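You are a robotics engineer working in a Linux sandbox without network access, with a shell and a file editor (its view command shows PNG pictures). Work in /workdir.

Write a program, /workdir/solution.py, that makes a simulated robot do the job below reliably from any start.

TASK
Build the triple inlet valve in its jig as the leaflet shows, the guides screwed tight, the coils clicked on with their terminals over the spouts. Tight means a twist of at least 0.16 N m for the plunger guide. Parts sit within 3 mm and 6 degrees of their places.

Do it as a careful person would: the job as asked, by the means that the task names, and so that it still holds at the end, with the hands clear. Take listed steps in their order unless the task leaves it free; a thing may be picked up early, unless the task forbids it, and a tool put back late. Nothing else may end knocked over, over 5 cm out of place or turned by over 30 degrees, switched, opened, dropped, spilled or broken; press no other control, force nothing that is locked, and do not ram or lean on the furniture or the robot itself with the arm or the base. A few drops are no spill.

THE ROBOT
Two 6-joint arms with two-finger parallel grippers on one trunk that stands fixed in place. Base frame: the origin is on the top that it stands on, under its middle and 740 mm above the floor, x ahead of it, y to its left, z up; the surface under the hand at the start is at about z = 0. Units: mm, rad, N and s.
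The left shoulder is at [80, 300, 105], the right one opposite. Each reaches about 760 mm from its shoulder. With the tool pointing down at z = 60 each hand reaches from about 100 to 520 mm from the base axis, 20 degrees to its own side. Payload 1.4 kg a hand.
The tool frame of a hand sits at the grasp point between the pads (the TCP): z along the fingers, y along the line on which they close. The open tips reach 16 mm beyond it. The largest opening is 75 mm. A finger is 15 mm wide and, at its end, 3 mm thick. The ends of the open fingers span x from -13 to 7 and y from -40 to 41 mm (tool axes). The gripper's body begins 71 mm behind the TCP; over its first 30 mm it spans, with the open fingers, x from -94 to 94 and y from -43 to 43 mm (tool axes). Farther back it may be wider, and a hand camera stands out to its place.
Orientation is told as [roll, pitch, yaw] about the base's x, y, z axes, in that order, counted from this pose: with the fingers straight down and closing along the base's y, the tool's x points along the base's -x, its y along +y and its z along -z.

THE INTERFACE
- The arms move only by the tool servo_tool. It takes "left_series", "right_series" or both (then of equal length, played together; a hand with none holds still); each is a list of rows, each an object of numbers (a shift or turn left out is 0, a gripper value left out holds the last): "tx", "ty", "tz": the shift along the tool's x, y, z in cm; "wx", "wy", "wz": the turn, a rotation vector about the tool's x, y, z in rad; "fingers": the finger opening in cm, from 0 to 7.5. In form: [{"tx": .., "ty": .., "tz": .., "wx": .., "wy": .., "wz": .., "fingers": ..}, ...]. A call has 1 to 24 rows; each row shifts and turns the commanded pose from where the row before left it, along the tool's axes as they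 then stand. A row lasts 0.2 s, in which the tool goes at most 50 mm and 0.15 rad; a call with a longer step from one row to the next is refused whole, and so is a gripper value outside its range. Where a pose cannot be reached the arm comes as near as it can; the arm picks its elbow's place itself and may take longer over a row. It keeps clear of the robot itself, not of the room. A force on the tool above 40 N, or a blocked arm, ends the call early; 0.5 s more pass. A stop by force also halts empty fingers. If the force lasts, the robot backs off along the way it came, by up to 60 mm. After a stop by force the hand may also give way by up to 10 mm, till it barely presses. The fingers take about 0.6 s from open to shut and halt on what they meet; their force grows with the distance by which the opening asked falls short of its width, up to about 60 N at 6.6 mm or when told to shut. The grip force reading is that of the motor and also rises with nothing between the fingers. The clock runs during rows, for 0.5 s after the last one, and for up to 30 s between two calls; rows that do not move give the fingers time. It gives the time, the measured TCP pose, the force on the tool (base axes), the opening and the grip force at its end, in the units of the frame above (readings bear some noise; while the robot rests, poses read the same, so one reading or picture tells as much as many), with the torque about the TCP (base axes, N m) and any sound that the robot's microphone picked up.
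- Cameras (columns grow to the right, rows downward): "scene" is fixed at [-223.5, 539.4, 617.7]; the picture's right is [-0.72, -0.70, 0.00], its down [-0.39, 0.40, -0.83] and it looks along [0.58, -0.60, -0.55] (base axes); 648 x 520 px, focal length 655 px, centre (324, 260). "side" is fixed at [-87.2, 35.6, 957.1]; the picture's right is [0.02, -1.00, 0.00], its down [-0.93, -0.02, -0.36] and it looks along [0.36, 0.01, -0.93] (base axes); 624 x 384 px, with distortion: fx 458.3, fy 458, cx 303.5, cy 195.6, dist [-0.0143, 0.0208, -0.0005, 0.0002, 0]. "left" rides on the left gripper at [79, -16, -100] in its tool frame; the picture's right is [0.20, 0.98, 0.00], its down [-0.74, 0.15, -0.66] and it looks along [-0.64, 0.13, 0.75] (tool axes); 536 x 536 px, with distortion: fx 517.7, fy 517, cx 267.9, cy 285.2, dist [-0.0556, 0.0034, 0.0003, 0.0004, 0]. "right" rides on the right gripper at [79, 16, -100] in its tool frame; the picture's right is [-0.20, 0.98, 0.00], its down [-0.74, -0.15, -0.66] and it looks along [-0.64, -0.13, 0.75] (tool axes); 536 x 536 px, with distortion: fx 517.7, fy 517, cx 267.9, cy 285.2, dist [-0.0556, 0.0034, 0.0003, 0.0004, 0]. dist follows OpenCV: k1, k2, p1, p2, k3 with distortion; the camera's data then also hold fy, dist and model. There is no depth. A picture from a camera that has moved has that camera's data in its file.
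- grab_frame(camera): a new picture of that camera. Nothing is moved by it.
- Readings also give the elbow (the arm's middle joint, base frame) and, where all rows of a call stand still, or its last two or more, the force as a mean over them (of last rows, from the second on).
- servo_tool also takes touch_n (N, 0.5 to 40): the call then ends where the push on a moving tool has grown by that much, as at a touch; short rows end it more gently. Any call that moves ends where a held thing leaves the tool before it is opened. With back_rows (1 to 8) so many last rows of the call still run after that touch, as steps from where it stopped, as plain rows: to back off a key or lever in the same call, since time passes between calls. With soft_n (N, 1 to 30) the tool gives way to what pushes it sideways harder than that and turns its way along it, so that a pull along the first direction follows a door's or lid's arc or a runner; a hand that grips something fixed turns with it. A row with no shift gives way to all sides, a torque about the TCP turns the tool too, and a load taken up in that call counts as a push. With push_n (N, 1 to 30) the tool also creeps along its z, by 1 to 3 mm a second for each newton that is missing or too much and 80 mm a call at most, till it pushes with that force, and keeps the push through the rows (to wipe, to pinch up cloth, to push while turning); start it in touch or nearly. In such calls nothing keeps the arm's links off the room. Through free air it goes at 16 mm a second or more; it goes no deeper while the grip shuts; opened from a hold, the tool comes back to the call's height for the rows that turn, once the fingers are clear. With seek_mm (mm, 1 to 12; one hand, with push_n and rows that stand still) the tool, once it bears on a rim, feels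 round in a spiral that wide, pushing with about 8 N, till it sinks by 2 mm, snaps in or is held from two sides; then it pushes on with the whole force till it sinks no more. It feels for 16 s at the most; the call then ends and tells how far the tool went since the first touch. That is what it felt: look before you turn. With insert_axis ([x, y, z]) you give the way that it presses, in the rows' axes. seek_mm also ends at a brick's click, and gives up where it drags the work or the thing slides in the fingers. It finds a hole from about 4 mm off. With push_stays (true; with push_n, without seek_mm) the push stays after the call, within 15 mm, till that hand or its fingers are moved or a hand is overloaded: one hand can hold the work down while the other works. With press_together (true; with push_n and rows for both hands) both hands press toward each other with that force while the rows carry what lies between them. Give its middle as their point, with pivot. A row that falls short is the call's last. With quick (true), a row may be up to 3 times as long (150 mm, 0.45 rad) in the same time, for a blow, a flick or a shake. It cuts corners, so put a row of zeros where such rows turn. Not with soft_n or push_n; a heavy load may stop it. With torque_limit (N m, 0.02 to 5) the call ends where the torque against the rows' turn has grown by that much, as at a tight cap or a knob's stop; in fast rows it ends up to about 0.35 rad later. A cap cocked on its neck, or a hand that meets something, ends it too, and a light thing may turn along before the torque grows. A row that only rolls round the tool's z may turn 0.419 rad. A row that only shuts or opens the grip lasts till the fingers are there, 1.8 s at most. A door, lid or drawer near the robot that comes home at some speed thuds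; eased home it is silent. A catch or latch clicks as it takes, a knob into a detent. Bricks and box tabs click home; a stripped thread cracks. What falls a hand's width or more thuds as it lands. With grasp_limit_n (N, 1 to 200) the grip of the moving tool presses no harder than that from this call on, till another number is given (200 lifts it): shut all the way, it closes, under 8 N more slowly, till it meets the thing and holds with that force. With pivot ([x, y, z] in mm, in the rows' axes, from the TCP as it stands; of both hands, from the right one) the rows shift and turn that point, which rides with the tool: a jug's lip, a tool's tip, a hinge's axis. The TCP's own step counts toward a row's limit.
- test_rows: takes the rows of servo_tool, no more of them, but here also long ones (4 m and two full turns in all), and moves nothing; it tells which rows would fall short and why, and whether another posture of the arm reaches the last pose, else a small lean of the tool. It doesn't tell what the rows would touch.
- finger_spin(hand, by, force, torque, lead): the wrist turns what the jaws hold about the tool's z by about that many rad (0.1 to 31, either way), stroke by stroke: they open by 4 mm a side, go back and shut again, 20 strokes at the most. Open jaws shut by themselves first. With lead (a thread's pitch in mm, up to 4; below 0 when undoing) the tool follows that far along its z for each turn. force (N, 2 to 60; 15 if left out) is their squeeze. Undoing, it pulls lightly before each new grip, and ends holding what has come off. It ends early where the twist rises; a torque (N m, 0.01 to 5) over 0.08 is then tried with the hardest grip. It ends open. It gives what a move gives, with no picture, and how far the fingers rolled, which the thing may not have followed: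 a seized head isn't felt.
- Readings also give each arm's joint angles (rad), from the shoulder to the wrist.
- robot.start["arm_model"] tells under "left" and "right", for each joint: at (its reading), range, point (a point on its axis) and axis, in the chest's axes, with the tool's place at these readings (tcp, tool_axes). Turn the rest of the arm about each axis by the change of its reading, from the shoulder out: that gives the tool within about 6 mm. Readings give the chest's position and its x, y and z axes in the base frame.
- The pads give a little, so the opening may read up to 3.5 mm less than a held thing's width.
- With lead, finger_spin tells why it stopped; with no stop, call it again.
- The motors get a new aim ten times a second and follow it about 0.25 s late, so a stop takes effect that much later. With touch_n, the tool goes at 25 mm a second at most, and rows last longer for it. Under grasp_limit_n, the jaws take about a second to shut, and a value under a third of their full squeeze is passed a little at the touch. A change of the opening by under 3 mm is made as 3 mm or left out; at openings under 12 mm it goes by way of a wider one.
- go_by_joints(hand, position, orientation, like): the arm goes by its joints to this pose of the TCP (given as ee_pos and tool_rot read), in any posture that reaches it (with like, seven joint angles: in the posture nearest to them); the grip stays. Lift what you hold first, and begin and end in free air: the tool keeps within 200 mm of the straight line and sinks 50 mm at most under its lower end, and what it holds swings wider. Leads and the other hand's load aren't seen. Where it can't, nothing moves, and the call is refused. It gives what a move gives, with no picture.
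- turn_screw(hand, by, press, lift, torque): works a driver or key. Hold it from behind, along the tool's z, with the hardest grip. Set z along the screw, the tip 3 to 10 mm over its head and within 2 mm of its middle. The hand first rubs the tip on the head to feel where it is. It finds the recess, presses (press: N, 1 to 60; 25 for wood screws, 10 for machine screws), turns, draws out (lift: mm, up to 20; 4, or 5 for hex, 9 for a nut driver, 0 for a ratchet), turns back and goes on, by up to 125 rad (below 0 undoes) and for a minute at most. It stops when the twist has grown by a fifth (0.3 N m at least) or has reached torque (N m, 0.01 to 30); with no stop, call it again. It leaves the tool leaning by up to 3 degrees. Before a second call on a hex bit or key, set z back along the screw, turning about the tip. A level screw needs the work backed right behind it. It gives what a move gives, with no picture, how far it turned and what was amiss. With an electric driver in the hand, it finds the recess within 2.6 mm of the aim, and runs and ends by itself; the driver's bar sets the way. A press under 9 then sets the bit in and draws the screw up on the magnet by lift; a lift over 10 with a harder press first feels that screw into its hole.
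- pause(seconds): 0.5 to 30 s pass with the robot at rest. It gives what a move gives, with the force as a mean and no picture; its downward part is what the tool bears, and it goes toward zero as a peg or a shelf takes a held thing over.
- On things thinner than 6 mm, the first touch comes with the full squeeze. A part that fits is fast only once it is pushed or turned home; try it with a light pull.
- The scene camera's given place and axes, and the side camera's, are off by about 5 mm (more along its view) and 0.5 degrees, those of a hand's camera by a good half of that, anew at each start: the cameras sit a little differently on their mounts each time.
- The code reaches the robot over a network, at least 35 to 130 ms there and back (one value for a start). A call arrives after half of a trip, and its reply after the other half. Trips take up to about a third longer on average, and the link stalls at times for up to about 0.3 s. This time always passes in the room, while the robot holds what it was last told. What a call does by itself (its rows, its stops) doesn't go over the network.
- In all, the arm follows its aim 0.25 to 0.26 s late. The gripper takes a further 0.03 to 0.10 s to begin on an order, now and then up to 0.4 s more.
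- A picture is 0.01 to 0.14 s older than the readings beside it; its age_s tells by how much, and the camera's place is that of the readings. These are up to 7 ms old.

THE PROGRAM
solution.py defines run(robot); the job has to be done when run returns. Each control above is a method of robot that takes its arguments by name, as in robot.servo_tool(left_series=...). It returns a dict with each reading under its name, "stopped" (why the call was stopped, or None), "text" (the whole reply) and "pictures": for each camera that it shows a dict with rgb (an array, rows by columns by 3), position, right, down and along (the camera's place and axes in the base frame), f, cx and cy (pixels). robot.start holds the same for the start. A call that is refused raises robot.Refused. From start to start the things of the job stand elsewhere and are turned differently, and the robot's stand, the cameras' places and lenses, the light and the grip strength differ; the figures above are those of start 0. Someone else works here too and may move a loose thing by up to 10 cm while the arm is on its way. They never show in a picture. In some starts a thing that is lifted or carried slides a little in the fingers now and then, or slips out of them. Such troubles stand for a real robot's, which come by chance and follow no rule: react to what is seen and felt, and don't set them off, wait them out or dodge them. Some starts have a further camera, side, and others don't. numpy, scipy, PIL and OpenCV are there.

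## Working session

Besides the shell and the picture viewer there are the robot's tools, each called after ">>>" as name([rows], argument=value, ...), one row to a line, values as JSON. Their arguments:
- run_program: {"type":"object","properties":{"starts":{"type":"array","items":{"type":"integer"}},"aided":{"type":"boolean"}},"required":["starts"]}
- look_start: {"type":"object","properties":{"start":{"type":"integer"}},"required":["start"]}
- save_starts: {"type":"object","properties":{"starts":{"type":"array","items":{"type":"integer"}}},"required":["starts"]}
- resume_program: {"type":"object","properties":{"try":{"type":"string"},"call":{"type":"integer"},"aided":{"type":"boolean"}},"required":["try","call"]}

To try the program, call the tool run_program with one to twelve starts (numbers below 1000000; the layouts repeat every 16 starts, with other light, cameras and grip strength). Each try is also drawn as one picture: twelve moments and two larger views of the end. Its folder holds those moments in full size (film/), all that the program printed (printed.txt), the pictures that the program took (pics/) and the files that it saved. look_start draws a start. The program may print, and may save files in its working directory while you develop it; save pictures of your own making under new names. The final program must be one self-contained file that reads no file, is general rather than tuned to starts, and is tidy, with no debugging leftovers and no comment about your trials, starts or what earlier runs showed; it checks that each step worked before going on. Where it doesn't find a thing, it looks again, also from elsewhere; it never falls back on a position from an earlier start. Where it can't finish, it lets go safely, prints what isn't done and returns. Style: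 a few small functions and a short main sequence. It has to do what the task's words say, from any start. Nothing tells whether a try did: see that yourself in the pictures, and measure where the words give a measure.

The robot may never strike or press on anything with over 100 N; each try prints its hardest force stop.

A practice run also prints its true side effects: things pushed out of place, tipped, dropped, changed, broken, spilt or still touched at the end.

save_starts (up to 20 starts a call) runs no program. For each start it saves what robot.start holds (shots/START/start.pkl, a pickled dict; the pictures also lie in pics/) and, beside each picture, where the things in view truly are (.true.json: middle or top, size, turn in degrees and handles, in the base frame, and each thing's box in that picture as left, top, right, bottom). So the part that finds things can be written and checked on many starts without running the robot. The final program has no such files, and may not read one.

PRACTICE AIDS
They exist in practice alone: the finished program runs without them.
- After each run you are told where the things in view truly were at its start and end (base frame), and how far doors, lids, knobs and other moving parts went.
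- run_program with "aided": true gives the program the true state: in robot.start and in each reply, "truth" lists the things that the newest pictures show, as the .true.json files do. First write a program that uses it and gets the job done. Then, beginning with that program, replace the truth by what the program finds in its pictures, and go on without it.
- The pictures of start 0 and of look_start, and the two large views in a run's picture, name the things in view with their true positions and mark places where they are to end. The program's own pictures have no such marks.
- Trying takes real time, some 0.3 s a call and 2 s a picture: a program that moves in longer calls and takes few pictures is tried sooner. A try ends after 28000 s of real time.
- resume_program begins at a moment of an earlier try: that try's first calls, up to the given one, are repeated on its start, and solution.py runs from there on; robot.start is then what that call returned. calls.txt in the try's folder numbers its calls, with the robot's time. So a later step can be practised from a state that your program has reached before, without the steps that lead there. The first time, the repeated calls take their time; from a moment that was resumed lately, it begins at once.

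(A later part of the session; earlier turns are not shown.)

```bash
cd /workdir && cat src/h_* src/i_* src/j_*
```

```text
# ---------------------------------------------------------------- measuring with a hand's camera

FIT_NOISE = spread(0.1, 0.1, 0.1, 0.1, 0.1, 0.1)
ON_TABLE = spread(8, 8, 0.2, 0.2, 0.2, 10)
LEAST_SCORE = {JIG: 0.6, RACK: 0.55, LEAFLET: 0.6, BODY: 0.28, PLUNGER: 0.3}


def hand_view(arm):
    view = View(arm.robot.grab_frame(camera=arm.hand)["pictures"][arm.hand])
    view.screened[int(view.project(apply(inv(arm.mount), (8, 0, -58)))[1]):] = 1
    view.pose = arm.tool @ arm.mount
    return view


def set_mount(cell, arm):
    """Finds where the camera truly sits, from the open fingers in its picture."""
    arm.set_fingers(75)
    view, parts, guess = hand_view(arm), fingers_model(arm.opening), inv(arm.mount)
    fit, _, score = refine(view, parts, slide(view, parts, guess, 30)[1], guess,
                           adjoint(arm.mount) @ spread(2.5, 2.5, 2.5, 0.4, 0.4, 0.4) @ adjoint(arm.mount).T,
                           widths=(5, 4, 3, 2, 1, 1))
    if score > 0.35:
        arm.mount = inv(fit)
    return score > 0.35


def screens_for(cell, arm, thing, camera):
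    """The solids that may hide a thing, in the camera's frame."""
    found = placed(inv(arm.mount), fingers_model(arm.opening - 1) + fingers_model(arm.opening + 3))
    ray = thing.middle - camera[:3, 3]
    for other in cell.things:
        to = other.middle - camera[:3, 3]
        apart = np.arccos(np.clip(unit(ray) @ unit(to), -1, 1))
        if other is not thing and apart < thing.kind.size / norm(ray) + other.kind.size / norm(to):
            if norm(to) - other.kind.size < norm(ray) + thing.kind.size:
                found += placed(inv(camera) @ other.world, other.parts)
    return found


def fit_model(view, thing, guess, cov, screens):
    """The best fit near a guess: score, change of pose and its covariance. None if the thing is out of view."""
    J = view.outline(thing.parts, guess, screens, gap=10.0)[3]
    if len(J) < 8:
        return None
    doubt = np.sqrt(np.percentile(np.sum(J @ cov * J, 1), 80))
    starts, widths = [guess], (2.5, 1.5, 1, 1)
    if doubt > 3:
        draws = np.random.default_rng(0).multivariate_normal(np.zeros(6), cov, 10 * (doubt > 8), check_valid="ignore")
        slid = [slide(view, thing.parts, guess @ step(draw), 3 * doubt + 4, screens) for draw in (np.zeros(6), *draws, *-draws)]
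        starts = [start for _, start in sorted(slid, key=lambda found: -found[0])[:3]]
        widths = (5, 4, 3, 2, 1.5, 1, 1) if doubt > 12 else (3, 2, 1.5, 1, 1)
    fits = []
    for start in starts:
        fit, after, score = refine(view, thing.parts, start, guess, cov, screens, widths)
        change = as_step(inv(guess) @ fit)
        fits.append((score * (change @ np.linalg.solve(cov, change) < 30), change, after))
    return max(fits, key=first)


def measure(cell, arm, view, thing, least=0.0):
    """Fits a thing where it is expected in the picture, and learns from it.

    Tells whether it is there, or None if the picture cannot tell."""
    camera, belief = arm.tool @ arm.mount, cell.belief
    guess, screens = inv(camera) @ thing.world, screens_for(cell, arm, thing, camera)
    H = np.zeros((6, len(belief.cov)))
    H[:, thing.slot] = np.eye(6)
    if not thing.holder:
        H[:, arm.slot] = -adjoint(inv(thing.pose) @ arm.tool) @ arm.sensitivity()
    score = 0.0
    for stir, gain in thing.stirs:
        size_error = (0.3 if gain == 1 else 0.12) * (3 if thing.squashed else 1)
        depth = np.r_[inv(guess)[:3, 3] * size_error / thing.kind.size, 0, 0, 0]
        cov = H @ belief.cov @ H.T + stir + FIT_NOISE + np.outer(depth, depth)
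        found = fit_model(view, thing, guess, cov, screens)
        if found is None:
            return None
        if found[0] >= gain * score:
            (score, change, after), before, slack = found, cov, stir
        if score > 0.62:
            break
    thing.fit = guess @ step(change), score, change, slack.max() > 2 * thing.stirs[0][0].max(), 0, screens
    if score < max(least, LEAST_SCORE.get(thing.kind, 0.4)):
        return False
    belief.cov[np.ix_(thing.slot, thing.slot)] += slack
    blur = np.linalg.inv(np.linalg.inv(after) - np.linalg.inv(before) + 1e-6 * np.eye(6)) + np.diag((0.04 * change) ** 2)
    belief.learn(H, before, np.linalg.inv(np.linalg.inv(blur) + np.linalg.inv(before)), change)
    return True


def look(cell, arm, *things, least=0.0):
    """Takes a picture and measures the things in it; tells for each whether it was seen."""
    view = hand_view(arm)
    return [measure(cell, arm, view, thing, least * (thing is things[-1])) for thing in things]


def viewpoints(cell, arm, point, ranges):
    """Tool poses that have a point in the free part of the picture, and their costs."""
    sights = arm.mount[:3, 3] + np.outer(ranges, arm.mount[:3, :3] @ unit(np.array([0, -0.2, 1])))
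    leans = (turns(Y, np.radians([-30, -15, 0, 15, 30, 45]))[:, None] @ turns(X, np.radians([-25, 0, 25]))).reshape(-1, 4, 4)
    axes = (turns(Z, np.radians(np.arange(0, 360, 24)))[:, None] @ DOWN @ leans).reshape(-1, 4, 4)
    tools = np.concatenate([shift(*point) @ axes @ shift(*-sight) for sight in sights])
    steep = -(tools @ arm.mount)[:, 2, 2]
    return tools, np.where(steep > 0.5, pose_costs(cell, arm, tools, arm.opening, margin=28) + 4 * (1 - steep), np.inf)


def go_and_see(cell, point, ranges=(215, 270)):
    """Brings either hand's camera to bear on a point, each time a little otherwise; returns the arm."""
    tools, costs = zip(*(viewpoints(cell, arm, point, ranges) for arm in cell.arms))
    costs = [cost + 0.5 * norm(arm.solve(some) - arm.q) + 3 * (norm(arm.solve(some) - arm.q) < 0.5)
             + cell.dice.uniform(0, 2, len(cost)) for arm, some, cost in zip(cell.arms, tools, costs)]
    if np.isinf(np.min(costs)):
        raise Unreachable("a place on the table cannot be seen")
    side, which = best(np.array(costs))
    travel(cell, cell.arms[side], cell.arms[side].solve(tools[side][which]))
    return cell.arms[side]


def calibrate(cell, arm, jig):
    """Learns the arm's errors by looking at the jig from postures as unlike as may be."""
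    tools, costs = viewpoints(cell, arm, jig.middle, (190, 240))
    postures, seen = arm.solve(tools), 0
    novelty = np.full(len(tools), 3.0)
    for _ in range(10):
        posture = postures[np.argmin(0.15 * costs - novelty)]
        travel(cell, arm, posture)
        seen += bool(look(cell, arm, jig)[0])
        novelty = np.minimum(novelty, norm((postures - posture) * (1.5, 1.5, 1.5, 1, 1.3, 0.6)) * 2)
        if seen == 5:
            return
    raise Trouble("the jig is not seen by the " + arm.hand + " hand")


# ---------------------------------------------------------------- finding things by colour

TABLE = np.stack(np.meshgrid(np.arange(-75, 690, 3.0), np.arange(-690, 690, 3.0), [12.0], indexing="ij"), -1)[:, :, 0]
RIM = turns(Z, np.arange(8) * np.pi / 4)[:, :3, 0]
BLOBS = {BODY: ("pale", 22, 0.33), DIAPHRAGM: ("blue", 6, 0.2), COIL: ("red", 9, 0.08), GUIDE: ("dark", 10, 0.38),
         PLUNGER: ("other", 4, 0.17)}


def colours(view):
    """Masks of a picture by colour, judged against the green of the table."""
    logs = np.log(cv2.GaussianBlur(view.rgb, (0, 0), 0.8) + 8)
    tint = logs[..., 1:2] - logs[..., ::2]
    greenish = (tint > (0.15, 0.03)).all(-1)
    tint -= np.median(tint[greenish], 0) if greenish.mean() > 0.02 else (0.28, 0.15)
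    table = norm(tint) < 0.14
    light = logs.mean(-1) - np.median(logs[table] if table.any() else logs)
    red, blue = -tint[..., 0], -tint[..., 1]
    plain = ~table & (red < 0.55) & (abs(blue) < 0.35)
    return dict(table=table, other=~table, light=light > 0, pale=plain & (light > -0.05), dark=plain & (light < -0.3),
                blue=(blue > 0.35) & (red < 0.1), red=(red > 0.7) & (blue > -0.5), yellow=(blue < -0.5) & (red < 0.7))


def covered(view, groups):
    """The mask of what lies behind the convex hulls of these groups of spheres."""
    mask = np.zeros_like(view.screened)
    for spheres in groups:
        spheres = moved(inv(view.pose), spheres)
        ahead, behind = spheres[spheres[:, 2] > 20], spheres[spheres[:, 2] <= 20, None]
        cuts = ahead + (behind - ahead) * (ahead[:, 2:3] - 20) / (ahead - behind)[..., 2:3]
        spheres = np.vstack([ahead, cuts.reshape(-1, 4)])[:, None]
        if len(spheres):
            pixels = view.project((spheres[..., :3] + spheres[..., 3:] * RIM).reshape(-1, 3))
            cv2.fillConvexPoly(mask, cv2.convexHull(np.int32(pixels)), 1)
    return mask


def hull(T, corners, pad):
    return np.c_[apply(T, corners), np.full(len(corners), pad)]


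def robot_hulls(cell, viewer=None):
    """Groups of spheres that take in the robot; of the viewing arm's hand only the fingers."""
    groups, fingers = [POLE[:3], POLE[3:]], []
    for arm in cell.arms:
        foot = hull(shift(*arm.chain.base[:2]), list(itertools.product((-36, 36), (-100, 100), (0,))), 0)
        groups += [foot, *link_spheres(arm.frames(arm.q))[:2 if arm is viewer else 5]]
        if arm is viewer:
            fingers = [hull(arm.tool @ at, solid.corners, 1.5) for solid, at in fingers_model(arm.opening)]
        else:
            groups.append(moved(arm.tool, hand_spheres(arm, arm.opening)))
    return [spheres + (0, 0, 0, 14) for spheres in groups] + fingers


def fixed_views(cell):
    """New pictures from the fixed cameras, with the robot screened off."""
    views = [View(cell.robot.grab_frame(camera=name)["pictures"][name])
             for name in ("scene", "side") if name in cell.robot.start["pictures"]]
    for view in views:
        view.screened = covered(view, robot_hulls(cell))
    return views


def sample(view, mask, points):
    """A mask's values where these points of the room lie in the picture."""
    pixels = view.project(apply(inv(view.pose), points.reshape(-1, points.shape[-2], 3)))
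    return cv2.remap(np.float32(mask), np.float32(pixels), None, cv2.INTER_LINEAR).reshape(points.shape[:-1])


def locate(views, marks, xs, ys):
    """How well marks (colour, weight, points) suit one camera's pictures at best, and at which pose on the table."""
    places = np.array([shift(x, y) for x in np.arange(*xs, 8) for y in np.arange(*ys, 8)])
    places = places[:, None] @ turns(Z, np.radians(np.arange(-18, 19, 3)))
    masks = [{name: mask & (view.screened == 0) for name, mask in colours(view).items()} for view in views]
    score = 0
    for colour, weight, points in marks:
        mask = np.any([found[colour] for found in masks], 0)
        score += weight * np.array([sample(views[0], mask, apply(row, points)).mean(-1) for row in places])
    return score.max(), level(places[score > score.max() - 0.03].mean(0))


def edge_marks(kind, margin):
    """Marks just inside the edges of a thing's first block, and just outside, where the table shows."""
    corners = kind.parts[0][0].corners
    points = np.vstack([edge[0] for edge in kind.parts[0][0].edges(None, kind.size / 4)])
    away = margin * (points - corners.mean(0)) / np.ptp(corners, axis=0) * (2, 2, 0)
    return [("table", -2, points - away), ("table", 1, points + away)]


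def blobs(cell, view, kinds, pad):
    """Kinds and places of the colour blobs that stand on the table and are none of the known things."""
    def behind(things):
        return covered(view, [hull(t.world, t.kind.corners, pad * (1 + (t.kind is LEAFLET))) for t in things]) > 0

    free = (view.screened == 0) & ~behind(t for t in cell.things if t.kind is not RACK)
    masks, found, rack = colours(view), [], behind(cell.all(RACK))
    masks["dark"] &= ~rack
    masks["other"] &= ~rack | masks["light"]

    def share(mask, sigma):
        return cv2.GaussianBlur(sample(view, mask & free, TABLE), (0, 0), sigma / 3)

    on_table = share(masks["table"], 45) > 0.5 * share(free, 45)
    on_table[[0, -1]] = False
    for kind in kinds:
        colour, sigma, least = BLOBS[kind]
        mass = share(masks[colour], sigma)
        peaks = (mass == cv2.dilate(mass, np.ones((sigma + 7,) * 2))) & (mass > least) & on_table
        found += [(kind, place * (1, 1, 0)) for place in TABLE[peaks]]
    return found
# ---------------------------------------------------------------- taking stock

ROUGHLY = spread(12, 12, 0.2, 0.1, 0.1, 2.5)
IN_RACK = spread(1, 1, 0.2, 1.5, 1.5, 1)
FIXTURES = ((JIG, edge_marks(JIG, 8) + [("yellow", 0.3, beads((-42, -40, 8), (-42, 40, 8), 20)[:, :3])], (120, 420), 0.4),
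            (RACK, edge_marks(RACK, 8) + [("dark", 0.5, beads((-50, 0, 8), (50, 0, 8), 20)[:, :3])], (120, 420), 0.4),
            (LEAFLET, edge_marks(LEAFLET, 8), (400, 730), 0.1))


def survey(cell):
    """Finds the jig, the rack and the leaflet, and sets both arms against the jig."""
    views, mounted = [fixed_views(cell)], [set_mount(cell, arm) for arm in cell.arms]
    for swing in (0, 105, 50, -25, 80, 25):
        for side, arm in enumerate(cell.arms):
            if not arm.follow([folded(arm, swing * DEG)], 42):
                raise Trouble("the arm was stopped on its way")
            mounted[side] = mounted[side] or set_mount(cell, arm)
        views.append(fixed_views(cell))
        found = [max((locate(camera, marks, xs, (-420, 420)) for camera in zip(*views)), key=first)
                 for _, marks, xs, _ in FIXTURES if len(views) > 3]
        if found and all(score > least for (score, _), (*_, least) in zip(found, FIXTURES)):
            break
    else:
        raise Trouble("the jig, the rack or the leaflet is not in sight")
    jig, rack, _ = (cell.add(kind, at, ROUGHLY) for (kind, *_), (_, at) in zip(FIXTURES, found))
    for arm in cell.arms:
        calibrate(cell, arm, jig)
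    cell.belief.pin(jig)
    if not any(look(cell, go_and_see(cell, rack.middle, (250, 280)), jig, rack, least=0.72)[1] for _ in range(8)):
        raise Trouble("the rack is not seen by the hands")
    cell.lost = [(kind, jig.middle * (1, 1, 0)) for kind in (BODY, *3 * (DIAPHRAGM, PLUNGER, GUIDE, COIL))]
    cell.hints = [blob for some in views for view in some for blob in blobs(cell, view, (BODY, DIAPHRAGM, GUIDE, COIL), 14)]


def rack_holes(cell):
    return [rack.pose @ shift(x, 0, 5) for rack in cell.all(RACK) for x in (-40, 0, 40)]


def flat_poses(cell, rest, place):
    """The poses in which a part may rest near a place, on the table or on the rack."""
    floors = [0] + [RACK.height for rack in cell.all(RACK) if rack.distance(place)[0] < 10]
    return [shift(*place[:2], z) @ turn(Z * yaw * DEG) @ shift(*-rest.middle[:2])
            for z in floors for yaw in np.arange(0, 360, 360 if rest.is_round else 7.5)]


def askew_poses(cell, rest, at):
    """The like for a part that leans on something, or a plunger that sticks in a hole's mouth."""
    holes = [hole for hole in rack_holes(cell) if rest.upright is PLUNGER and norm((hole - at)[:2, 3]) < 30]
    return ([(rest, at @ shift(z=2) @ turn(Y * tilt * DEG)) for tilt in (-10, 0, 10)]
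            + [(PLUNGER, hole @ shift(z=6) @ spin @ turn(Y * 20 * DEG)) for hole in holes for spin in PLUNGER.spins[::2]])


def identify(cell, arm, view, kind, place):
    """Tries the ways in which a part may lie near a place, and keeps the best if it fits the picture."""
    thing, camera = cell.add(kind, shift(*place), ON_TABLE), view.pose
    screens = screens_for(cell, arm, thing, camera)
    reach = (12 + kind.size / 4) * view.K[0, 0] / norm(place - camera[:3, 3])

    def slid(rest, at):
        return slide(view, rest.parts, inv(camera) @ at, reach, screens)

    def tried(rest, at, cov=None):
        fit, _, score = refine(view, rest.parts, slid(rest, at)[1], inv(camera) @ at,
                               spread(15, 15, 1.5, 0.7, 0.7, 10) if cov is None else cov, screens, (4, 3, 2, 1, 1))
        if rest is LYING_PLUNGER:
            tip, top = sample(view, view.rgb.mean(2), apply(camera @ fit @ rest.lie, [1.5 * Z, 27.5 * Z]))
            score *= 1 if tip < 0.8 * top else 0.7
        return score, rest, shift(z=at[2, 3]) @ level(camera @ fit) if cov is None else camera @ fit

    fits = []
    for rest in kind.rests:
        poses = sorted(flat_poses(cell, rest, place), key=lambda at: -slid(rest, at)[0])
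        found = [tried(rest, at) for at in poses[:5]]
        flipped = max(found, key=first)[2] @ shift(*rest.middle) @ turn(Z * np.pi) @ shift(*-rest.middle)
        fits += found + ([] if rest.is_round else [tried(rest, flipped)])
    score, thing.kind, at = max(fits, key=first)
    rivals = [other for other, rest, there in fits if rest is not thing.kind
              or not rest.is_round and abs(yaw_of(inv(at) @ there)) > 0.5]
    thing.fits = fits
    thing.put(at, spread(4, 4, 0.2, 0.2, 0.2, 3))
    askew = max((tried(*one, spread(15, 15, 3, 4, 8, 10)) for one in askew_poses(cell, thing.kind, at)), key=first)
    if askew[0] > score + 0.08:
        thing.kind = askew[1]
        thing.put(askew[2], spread(4, 4, 2, 3, 3, 3))
    return keep_if_seen(cell, arm, view, thing, max(max(rivals, default=0) + 0.05, 0.5 if kind is PLUNGER else 0.42))


def keep_if_seen(cell, arm, view, thing, least):
    """Strikes a newly added part off the list of lost ones if the picture bears it out."""
    if measure(cell, arm, view, thing, least):
        del cell.lost[[kind for kind, _ in cell.lost].index(thing.kind.upright)]
        return True
    cell.things.remove(thing)
    return False


def is_wanted(cell, kind, place):
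    """Whether a part of this kind is lost, and the place not that of a known one."""
    apart = 3 if kind is PLUNGER else 14
    return kind in dict(cell.lost) and all(thing.distance(place + 9 * Z)[0] > apart * (thing.kind.upright is kind)
                                           for thing in cell.things if thing.kind.grips)


def search_at(cell, point):
    """Looks at a point and takes stock of the lost parts round it; returns a test for what was well in sight."""
    arm = go_and_see(cell, point + 12 * Z)
    view = hand_view(arm)
    view.screened |= covered(view, robot_hulls(cell, arm))
    for thing in cell.all(JIG, RACK, LEAFLET):
        measure(cell, arm, view, thing)
    view.pose = arm.tool @ arm.mount

    def in_sight(place, size=25):
        rim = apply(inv(view.pose), place + 12 * Z + 0.8 * size * RIM)
        return norm(place - point) < 30 or (view.shows(view.project(rim)).all() and norm(rim).max() < 370)

    for hole in rack_holes(cell):
        if is_wanted(cell, PLUNGER, hole[:3, 3]) and in_sight(hole[:3, 3], PLUNGER.size):
            keep_if_seen(cell, arm, view, cell.add(PLUNGER, hole, IN_RACK), 0.43)
    cell.hints = [(kind, place) for kind, place in cell.hints if not in_sight(place, kind.size)]
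    for kind in BLOBS:
        sought = kind in dict(cell.lost) and (kind is not PLUNGER or len(dict(cell.lost)) == 1)
        for _, place in blobs(cell, view, [kind], 4) if sought else ():
            if is_wanted(cell, kind, place) and sum(norm(place - failed) < 25 for failed in cell.failures) < 3:
                if in_sight(place, kind.size) and not identify(cell, arm, view, kind, place):
                    cell.failures.append(place)
                cell.hints.append((kind, place))
    return in_sight


def comb_table(cell):
    """Looks for the lost parts: where colour blobs hint at them, and then all over the table."""
    unseen = [place * (1, 1, 0) for place in TABLE[25::22, 10::22].reshape(-1, 3)]
    cell.hints += 9 * [(PLUNGER, hole[:3, 3]) for hole in rack_holes(cell)]
    cell.hints += cell.lost
    cell.failures, cell.floor = [], UNKNOWN_HEIGHT
    while cell.lost and unseen:
        hints = [place for kind, place in cell.hints if is_wanted(cell, kind, place)]
        if hints:
            point = max(hints, key=lambda place: np.sum(norm(hints - place) < 30))
        else:
            point = min(unseen, key=lambda place: norm(place - cell.lost[0][1]))
        try:
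            in_sight = search_at(cell, point)
        except Unreachable:
            cell.hints = [hint for hint in cell.hints if norm(hint[1] - point) > 30]
            unseen = [place for place in unseen if norm(place - point) > 30]
        else:
            unseen = [place for place in unseen if not in_sight(place)]


def find_parts(cell):
    for _ in range(2):
        if cell.lost:
            comb_table(cell)
    if cell.lost:
        raise Missing("a " + cell.lost[0][0].name + " is nowhere to be seen")
    cell.floor, cell.hints = 0.0, []
```

```bash
cd /workdir && cat src/k_* src/l_* src/m_*
```

```text
# ---------------------------------------------------------------- picking and placing

def opening_for(cell, grip):
    return grip.width + 6 + 9 * cell.margins


def rise_for(kind):
    """How far the hand has to rise from a grip for its fingers to clear the thing."""
    return kind.height - apply(kind.grips[0].holds[0], 16 * Z)[2] + 20


def grip_costs(cell, thing, places, rise=0.0, without=(), kind=None):
    """Costs [place, arm, hold, spin] of holding the thing at these places."""
    kind = kind or thing.kind
    spun, rise = np.array(places)[:, None, None] @ kind.spins, max(rise, rise_for(kind))
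    return np.stack([np.concatenate([
        pose_costs(cell, arm, spun @ grip.holds[:, None], opening_for(cell, grip), rise, [thing, *without], grip.margin)
        + grip.bother for grip in kind.grips], 1) for arm in cell.arms], 1)


def seat_costs(cell, thing, places, rise, without=(), kind=None):
    """Like grip_costs, where only the usual grip will do."""
    costs = grip_costs(cell, thing, places, rise, without, kind)
    costs[:, :, len((kind or thing.kind).grips[0].holds):] = np.inf
    return costs


def neighbours(cell, thing):
    """The large things next to a thing, which help to measure it."""
    return [t for t in cell.all(JIG, RACK, BODY) if t is not thing and norm(t.middle - thing.middle) < t.kind.size + 10]


def reach_for(cell, arm, thing, grip, hold):
    """Brings the open fingers down round a thing, to `hold` in the thing's frame."""
    kind, arm.grip = thing.kind, grip
    arm.set_fingers(opening_for(cell, grip))
    travel(cell, arm, arm.solve(shift(z=rise_for(kind)) @ thing.pose @ hold))
    for height in (rise_for(kind) - 14, 0):
        if not look(cell, arm, *neighbours(cell, thing), thing)[-1]:
            cell.lose(thing)
            raise Trouble("the " + kind.name + " is not where it was")
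        if not height and cell.margins < 1:
            arm.settle(shift(z=rise_for(kind) - 14) @ thing.pose @ hold, 0.8, 2)
        arm.glide(shift(z=height) @ thing.pose @ hold)


def is_gripping(arm):
    return arm.grip.width / 3 - 0.5 < arm.opening < arm.grip.width + 3


def close_on(cell, arm, thing, hold, within=0.9):
    """Shuts the fingers on a thing; once more if the hand has crept meanwhile."""
    opening = arm.opening
    for tries_left in (2, 1, 0):
        look(cell, arm, *neighbours(cell, thing), thing)
        arm.settle(thing.pose @ hold, within, within)
        arm.set_fingers(0, arm.grip.squeeze)
        if not is_gripping(arm):
            raise Trouble("the fingers did not close on the " + thing.kind.name)
        if not tries_left or abs((arm.tool - thing.pose @ hold)[2, 3]) < 2 * within:
            return
        arm.set_fingers(opening)


def put_in_hand(thing, held):
    thing.put(held, adjoint(inv(held)) @ spread(0.8, 0.3, 0.8, 1, 1.5, 2) @ adjoint(inv(held)).T)


def pick(cell, arm, thing, grip, hold):
    reach_for(cell, arm, thing, grip, hold)
    close_on(cell, arm, thing, hold)
    arm.load, thing.holder, thing.source = thing, arm, thing.pose
    put_in_hand(thing, step(as_step(inv(arm.tool) @ thing.pose @ hold) * (1, 0, 1, 0, 1, 0)) @ inv(hold))
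    arm.glide(shift(z=rise_for(thing.kind)) @ arm.tool, 9)
    check_hold(cell, arm)


def check_hold(cell, arm, *others):
    """Measures the held thing, and the others, in one picture."""
    if look(cell, arm, arm.load, *others)[0] is False or not is_gripping(arm):
        raise Trouble("the " + arm.load.kind.name + " is no longer as it was gripped")


def release(arm):
    """Opens the fingers a little; less so if they meet something, lest they take it along."""
    arm.set_fingers(arm.grip.width + 9)
    if arm.opening < arm.grip.width + 7:
        arm.set_fingers(arm.opening - 3.2)


def let_go(arm, at, cov, rise, kind=None):
    thing = arm.load
    release(arm)
    arm.load, thing.holder, thing.kind = None, None, kind or thing.kind
    thing.put(at, cov)
    arm.glide(shift(z=rise) @ arm.tool, 9)


def free_spots(cell, thing, count):
    """Some places on the table that lie well within reach and away from everything else."""
    spots = np.c_[cell.dice.uniform((110, -430), (430, 430), (600, 2)), np.full(600, 5.0)]
    reaches = np.array([norm(spots[:, :2] - arm.chain.base[:2]) for arm in cell.arms]).min(0)
    room = np.min([t.distance(spots) for t in cell.things if t is not thing] + [norm(spots) - 110], 0) - thing.kind.size
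    good = np.argsort((50 - room).clip(0) + (abs(reaches - 300) - 90).clip(0), kind="stable")[:count]
    return [shift(*spot[:2]) for spot in spots[good[room[good] > 15]]]


def around(spots, count):
    return [spot @ turn(Z * yaw) for spot in spots for yaw in np.arange(count) * 2 * np.pi / count]


def fetch(cell, thing, places, there):
    """Picks a thing up for one of the places, whose grip costs are `there`; returns arm, place and spin.

    Where no grip suits both ends, the thing is first moved to a spot from which one does."""
    kind = thing.kind
    for _ in range(4):
        here = grip_costs(cell, thing, [thing.pose])
        goals, ends, costs = places, there, here.min(-1) + there.min(-1)
        if costs.min() > there.min() + here.min() + 7 or np.isinf(costs.min()):
            spots = around(free_spots(cell, thing, 12), 1 if kind.is_round else 8)
            via = grip_costs(cell, thing, spots)
            onward = (via.min(-1) + there.min((0, -1))).min((1, 2), keepdims=True)
            relay = here.min(-1) + via.min(-1) + onward.clip(max=200) + 5
            if relay.min() < costs.min():
                goals, ends, costs = spots, via, relay
        if np.isinf(costs.min()):
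            raise Unreachable("the " + kind.name + " cannot be gripped where it is")
        place, side, which = best(costs)
        arm, start, (grip, hold) = cell.arms[side], kind.spins[here[0, side, which].argmin()], kind.holds[which]
        spin = kind.spins[ends[place, side, which].argmin()] @ inv(start)
        pick(cell, arm, thing, grip, start @ hold)
        if goals is places:
            return arm, place, spin
        set_down(cell, arm, goals[place] @ spin)
    raise Trouble("the " + kind.name + " cannot be brought to its place")


def set_down(cell, arm, place, kind=None, rests=None):
    """Puts the held thing on the table; it may come to rest otherwise than it is let go."""
    thing, rise = arm.load, rise_for(kind or arm.load.kind)
    travel(cell, arm, arm.solve(shift(z=rise) @ place @ inv(thing.pose)))
    look(cell, arm, thing, *cell.all(JIG))
    arm.glide(shift(z=8) @ place @ inv(thing.pose))
    arm.glide(shift(z=-0.5) @ place @ inv(thing.pose), 4, free=False)
    let_go(arm, place if rests is None else rests, spread(4, 4, 0.2, 0.2, 0.2, 4), rise, kind)


# ---------------------------------------------------------------- the steps of the job

SEATED = spread(0.8, 0.8, 0.15, 0.2, 0.2, 0.5)


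def offset_from(thing, seat):
    """How far a thing is beside its seat, and above it."""
    x, y, z = apply(inv(seat), thing.world[:3, 3])
    return np.hypot(x, y), z


def insert(cell, arm, seat, entry, supports, aim=0.4):
    """Lines the held thing up over its seat and lowers it from the height `entry`, where it meets the rim.

    `seat` is a function, for the seat moves with every new picture of its supports."""
    thing = arm.load

    def above(height):
        return shift(z=height) @ seat() @ inv(thing.pose)

    travel(cell, arm, arm.solve(above(entry + 14)))
    for _ in range(4):
        check_hold(cell, arm, *supports)
        arm.glide(above(entry + 4))
        for _ in range(4):
            check_hold(cell, arm, *supports)
            beside, height = offset_from(thing, seat())
            if beside < 1.25 * aim and abs(height - entry - 2.5) < 1.5:
                break
            arm.settle(above(entry + 2.5), aim, point=thing.pose[:3, 3])
        for height in (*np.arange(entry - 3, 0, -8), 0, -2.5, -5):
            arm.glide(above(height), 4, free=False)
            if not 1 < offset_from(thing, seat())[1] < height + 6.5:
                break
        check_hold(cell, arm, *supports)
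        beside, height = offset_from(thing, seat())
        if beside < 2 and height < 2.5:
            return
        arm.glide(shift(z=entry + 8 - height) @ arm.tool, 6)
    raise Trouble("the " + thing.kind.name + " does not go into its place")


def into_rack(cell, arm, hole):
    rack = cell.all(RACK)[0]
    offset = inv(rack.pose) @ hole
    insert(cell, arm, lambda: rack.pose @ offset, 11, [rack], 0.6)
    let_go(arm, rack.pose @ offset, IN_RACK, rise_for(PLUNGER))


def rack_up(cell, plunger):
    """Takes a lying plunger with a leaning hand and stands it in a free hole of the rack."""
    others = [t for t in cell.all(PLUNGER, LYING_PLUNGER) if t is not plunger]
    holes = around([hole for hole in rack_holes(cell) if all(t.distance(apply(hole, 14 * Z))[0] > 6 for t in others)], 24)
    if not holes:
        raise Trouble("the rack has no free hole")
    places = np.array(holes) @ inv(LYING_PLUNGER.lie)
    arm, place, _ = fetch(cell, plunger, places, seat_costs(cell, plunger, places, 30))
    plunger.kind, plunger.source = PLUNGER, holes[place]
    put_in_hand(plunger, plunger.pose @ LYING_PLUNGER.lie)
    into_rack(cell, arm, holes[place])


def stand_up(cell, thing, there):
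    """Takes a lying part with a leaning hand and sets it down so that it drops upright."""
    upright, lie, spots = thing.kind.upright, thing.kind.lie, free_spots(cell, thing, 12)
    onward = (grip_costs(cell, thing, spots, kind=upright).min(-1) + there.min(-1)).min((1, 2)).clip(max=60)
    stands, tilts = around(spots, 8), np.radians([14, 24])
    tipped = [shift(z=1 - apply(T, upright.corners)[:, 2].min()) @ T for T in map(turn, np.outer(tilts, lie[1, :3]))]
    places = [stand @ T @ inv(lie) for stand in stands for T in tipped]
    extra = np.add.outer(np.repeat(onward, 8), 8 * tilts).reshape(-1, 1, 1, 1)
    arm, place, _ = fetch(cell, thing, places, seat_costs(cell, thing, places, 55) + extra)
    set_down(cell, arm, places[place], upright, stands[place // len(tilts)])


THREAD_START, THREAD_END, THREAD_PITCH = 32.2, 26.0, 2.0
COLLAR = GUIDE.grips[0]
UPRIGHT = COLLAR.holds[0]
TIGHT = 0.4  # N m as read: the 0.16 that is asked for, the wrist's friction and a reserve


def stroke_spins(cell, arm, guide):
    """The longest clockwise run of spins through which the upright hand can turn a guide."""
    tools = guide.pose @ GUIDE.spins @ UPRIGHT
    order = np.argsort(arm.solve(tools)[:, 5])
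    able = pose_costs(cell, arm, tools[order], COLLAR.width + 9, without=[guide], margin=1.5) < 9
    return max((list(run) for ok, run in itertools.groupby(order, dict(zip(order, able)).get) if ok), key=len, default=[])


def swing(arm, guide, angles, lead=0.0, **options):
    """Turns the upright hand about a guide's axis; with a lead it follows the thread and bears on it."""
    sink = np.array([shift(z=lead * ((angle - angles[0]) / (2 * np.pi) - 0.6)) for angle in angles])
    return arm.follow(arm.solve(guide.pose @ sink @ turns(Z, angles) @ UPRIGHT), free=not lead, **options)


def spin_of(arm, guide, angles):
    """The angle by which the hand stands turned about a guide, within a run of angles."""
    middle = np.mean(angles)
    return middle + yaw_of(turn(Z * -middle) @ inv(guide.pose) @ arm.tool @ inv(UPRIGHT))


def tighten(arm, guide, angles):
    """Turns on in small steps with the hardest grip; tells whether the twist was reached."""
    for angle in np.arange(spin_of(arm, guide, angles), angles[-1], -2.5 * DEG)[1:24]:
        swing(arm, guide, np.array([angle]), THREAD_PITCH, grasp_limit_n=200)
        if arm.reply[arm.hand + "_torque"][2] > TIGHT:
            return True
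    return False


def screw_on(cell, guide, body):
    """Runs a guide down its thread, stroke by stroke, and tightens it."""
    runs = [stroke_spins(cell, arm, guide) for arm in cell.arms]
    side = int(len(runs[1]) > len(runs[0]))
    arm, spins = cell.arms[side], runs[side]
    costs = grip_costs(cell, guide, [guide.pose])[0, side][:, spins]
    if len(spins) < 4 or np.isinf(costs.min()):
        raise Unreachable("no room to turn the plunger guide")
    hold, start = best(costs + 0.05 * np.arange(len(spins)))
    angles = np.unwrap(np.array(spins) * 15 * DEG)
    reach_for(cell, arm, guide, COLLAR, turn(Z * angles[start]) @ COLLAR.holds[hold])
    for _ in range(10 + 120 // len(spins)):
        arm.set_fingers(COLLAR.width + 9)
        swing(arm, guide, np.linspace(spin_of(arm, guide, angles), angles[0], 16), pace=42)
        close_on(cell, arm, guide, turn(Z * angles[0]) @ UPRIGHT, 1.1)
        height = offset_from(guide, body.pose)[1]
        near_end = height + THREAD_PITCH * (angles[-1] - angles[0]) / (2 * np.pi) < THREAD_END + 1
        whole = swing(arm, guide, angles, THREAD_PITCH, pace=20 if near_end else 42, torque_limit=0.15)
        sunk = min(THREAD_PITCH * (angles[0] - spin_of(arm, guide, angles)) / (2 * np.pi), height - THREAD_END)
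        guide.put(guide.pose @ shift(z=-sunk), spread(0.7, 0.7, 0.4, 0.2, 0.2, 0.5))
        if not whole and height - sunk < THREAD_END + 1.5 and tighten(arm, guide, angles):
            arm.set_fingers(COLLAR.width + 9)
            arm.glide(shift(z=rise_for(GUIDE)) @ guide.pose @ turn(Z * spin_of(arm, guide, angles)) @ COLLAR.holds[hold], 9)
            return arm
    raise Trouble("the plunger guide does not become tight")




STIFFNESS = np.array([80, 80, 80, 20, 10, 10.0])  # N m / rad


def click(arm, coil):
    """Presses the held coil straight down, harder step by step, till it is heard to snap on."""
    for force in range(4, 37, 4):
        if not arm.snapped:
            points, axes = arm.chain.joints(arm.q)
            torques = np.cross(axes, coil.world[:3, 3] - points) @ Z * -force / 1000
            arm.send([arm.q + arm.led(0) + torques / STIFFNESS] * 3)
    if not arm.snapped:
        raise Trouble("the coil does not click on")


def easiest(cell, kind):
    """The loose part of a kind that is easiest to grip."""
    loose = [thing for thing in cell.things if thing.kind.upright is kind and not thing.done]
    return min(loose, key=lambda t: grip_costs(cell, t, [t.pose]).min() + cell.dice.uniform(0, 2))


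def confirm(cell, arm, thing, seat, supports):
    """Checks that a thing that was let go sits in its seat, from elsewhere if need be."""
    for tries_left in (2, 1, 0):
        if look(cell, arm, *supports, thing, least=0.43)[-1]:
            twist = 0 if thing.kind.is_round else yaw_of(inv(seat()) @ thing.pose)
            if offset_from(thing, seat())[0] < 2 and abs(twist) < 4 * DEG:
                thing.done = True
                return
        elif not tries_left:
            cell.lose(thing)
        if tries_left:
            arm = go_and_see(cell, thing.middle, (170, 210))
    raise Trouble("the " + thing.kind.name + " does not sit in its place")


def fit(cell, kind, seat, entry, supports):
    """Takes a loose part, puts it into its seat and checks it there."""
    thing = easiest(cell, kind)
    there = seat_costs(cell, thing, [seat()], entry + 14, supports, kind)
    if thing.kind is LYING_PLUNGER:
        rack_up(cell, thing)
    elif thing.kind is not kind:
        stand_up(cell, thing, there)
    arm, _, spin = fetch(cell, thing, [seat()], there)
    arm.snapped = False
    insert(cell, arm, lambda: seat() @ spin, entry, supports)
    if kind is COIL:
        click(arm, thing)
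    let_go(arm, seat() @ spin, SEATED, rise_for(kind))
    confirm(cell, arm, thing, seat, supports)


def stack(cell, y):
    """The jig, the body and what has been fitted to the body's cup at y."""
    body = cell.all(BODY)[0]
    return [*cell.all(JIG), body, *(t for t in cell.all(DIAPHRAGM, PLUNGER, GUIDE)
                                    if t.done and offset_from(t, body.pose @ shift(0, y))[0] < 10)]


def fit_body(cell):
    jig = cell.all(JIG)[0]
    fit(cell, BODY, lambda: jig.pose @ shift(z=8), 12, [jig])


def fit_diaphragm(cell, y):
    below = stack(cell, y)
    fit(cell, DIAPHRAGM, lambda: below[1].pose @ shift(0, y, 26), 8, below)


def fit_plunger(cell, y):
    below = stack(cell, y)
    fit(cell, PLUNGER, lambda: pose(below[1].pose[:3, :3], apply(below[2].pose, 10 * Z)), 9.2, below)


def fit_guide(cell, y):
    below = stack(cell, y)
    fit(cell, GUIDE, lambda: below[1].pose @ shift(0, y, THREAD_START), 35, below)
    for enclosed in below[2:]:
        cell.things.remove(enclosed)


def screw_guide(cell, y):
    jig, body, guide = stack(cell, y)
    arm = screw_on(cell, guide, body)
    guide.put(body.pose @ shift(0, y, THREAD_END) @ turn(Z * yaw_of(inv(body.pose) @ guide.pose)), SEATED)
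    confirm(cell, arm, guide, lambda: body.pose @ shift(0, y, THREAD_END), [jig, body])


def fit_coil(cell, y):
    below = stack(cell, y)
    fit(cell, COIL, lambda: pose(below[1].pose[:3, :3], apply(below[2].pose, 24.6 * Z)), 26, below)


CUPS = {"right": -PITCH, "middle": 0.0, "left": PITCH}
STEPS = [("put the valve body in the jig", fit_body, ())] + [
    (words.format(cup), action, (y,))
    for stage in ([("put in the {} diaphragm", fit_diaphragm)], [("put in the {} plunger", fit_plunger)],
                  [("set on the {} guide", fit_guide), ("screw the {} guide tight", screw_guide)],
                  [("click on the {} coil", fit_coil)])
    for cup, y in CUPS.items() for words, action in stage]


def put_away(cell, arm):
    """Puts the held thing back where it came from, or on a free spot."""
    thing = arm.load
    spots = list(thing.source @ thing.kind.spins)
    spots += [] if thing.kind is PLUNGER else around(free_spots(cell, thing, 8), 12)
    rise(arm, 40)
    costs = pose_costs(cell, arm, spots @ inv(thing.pose), arm.grip.width + 9, 50, [thing], -3)
    spot = spots[np.argmin(costs)]
    if thing.kind is PLUNGER:
        into_rack(cell, arm, spot)
    else:
        set_down(cell, arm, spot)


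def free_hands(cell):
    """Puts down what the hands hold, or notes it as lost, and lifts them clear."""
    for arm in cell.arms:
        for _ in range(3):
            if arm.load and is_gripping(arm):
                with contextlib.suppress(Trouble):
                    put_away(cell, arm)
        if arm.load:
            cell.lose(arm.load)
            arm.load = None
        if arm.tool[2, 3] < 115:
            if arm.grip and arm.opening < arm.grip.width + 5:
                release(arm)
            rise(arm, 50)
        if arm.opening < 70:
            arm.set_fingers(75)


def rise(arm, height):
    """Lifts the hand straight up, as far as the arm allows."""
    path = arm.solve(np.array([shift(z=z) @ arm.tool for z in np.arange(5, height + 1, 5)]))
    path = list(itertools.takewhile(lambda q: arm.chain.leeway(q) > 0, path))
    if path:
        arm.follow(path, 8)


def persist(cell, action, arguments):
    """Does a step; after a mishap it frees the hands, finds the parts again and starts the step otherwise."""
    cell.margins = 1.0
    for arm in cell.arms:
        arm.shunned = []
    for tries_left in range(7, -1, -1):
        try:
            find_parts(cell)
            return action(cell, *arguments)
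        except Trouble as trouble:
            cell.margins *= 0.6 if isinstance(trouble, Unreachable) else 1
            for arm in cell.arms:
                if norm(arm.q - parked(arm)) > 0.2:
                    arm.shunned.append(arm.q)
            free_hands(cell)
            if isinstance(trouble, Missing) or not tries_left:
                raise


def run(robot):
    cell, steps = Cell(robot), list(STEPS)
    try:
        survey(cell)
        while steps:
            persist(cell, *steps[0][1:])
            steps.pop(0)
    except (Trouble, robot.Refused) as trouble:
        print(f"Stopped, as {trouble}. Not done:", "; ".join(words for words, *_ in steps))
    for arm in cell.arms:
        with contextlib.suppress(Trouble):
            travel(cell, arm, parked(arm))
```

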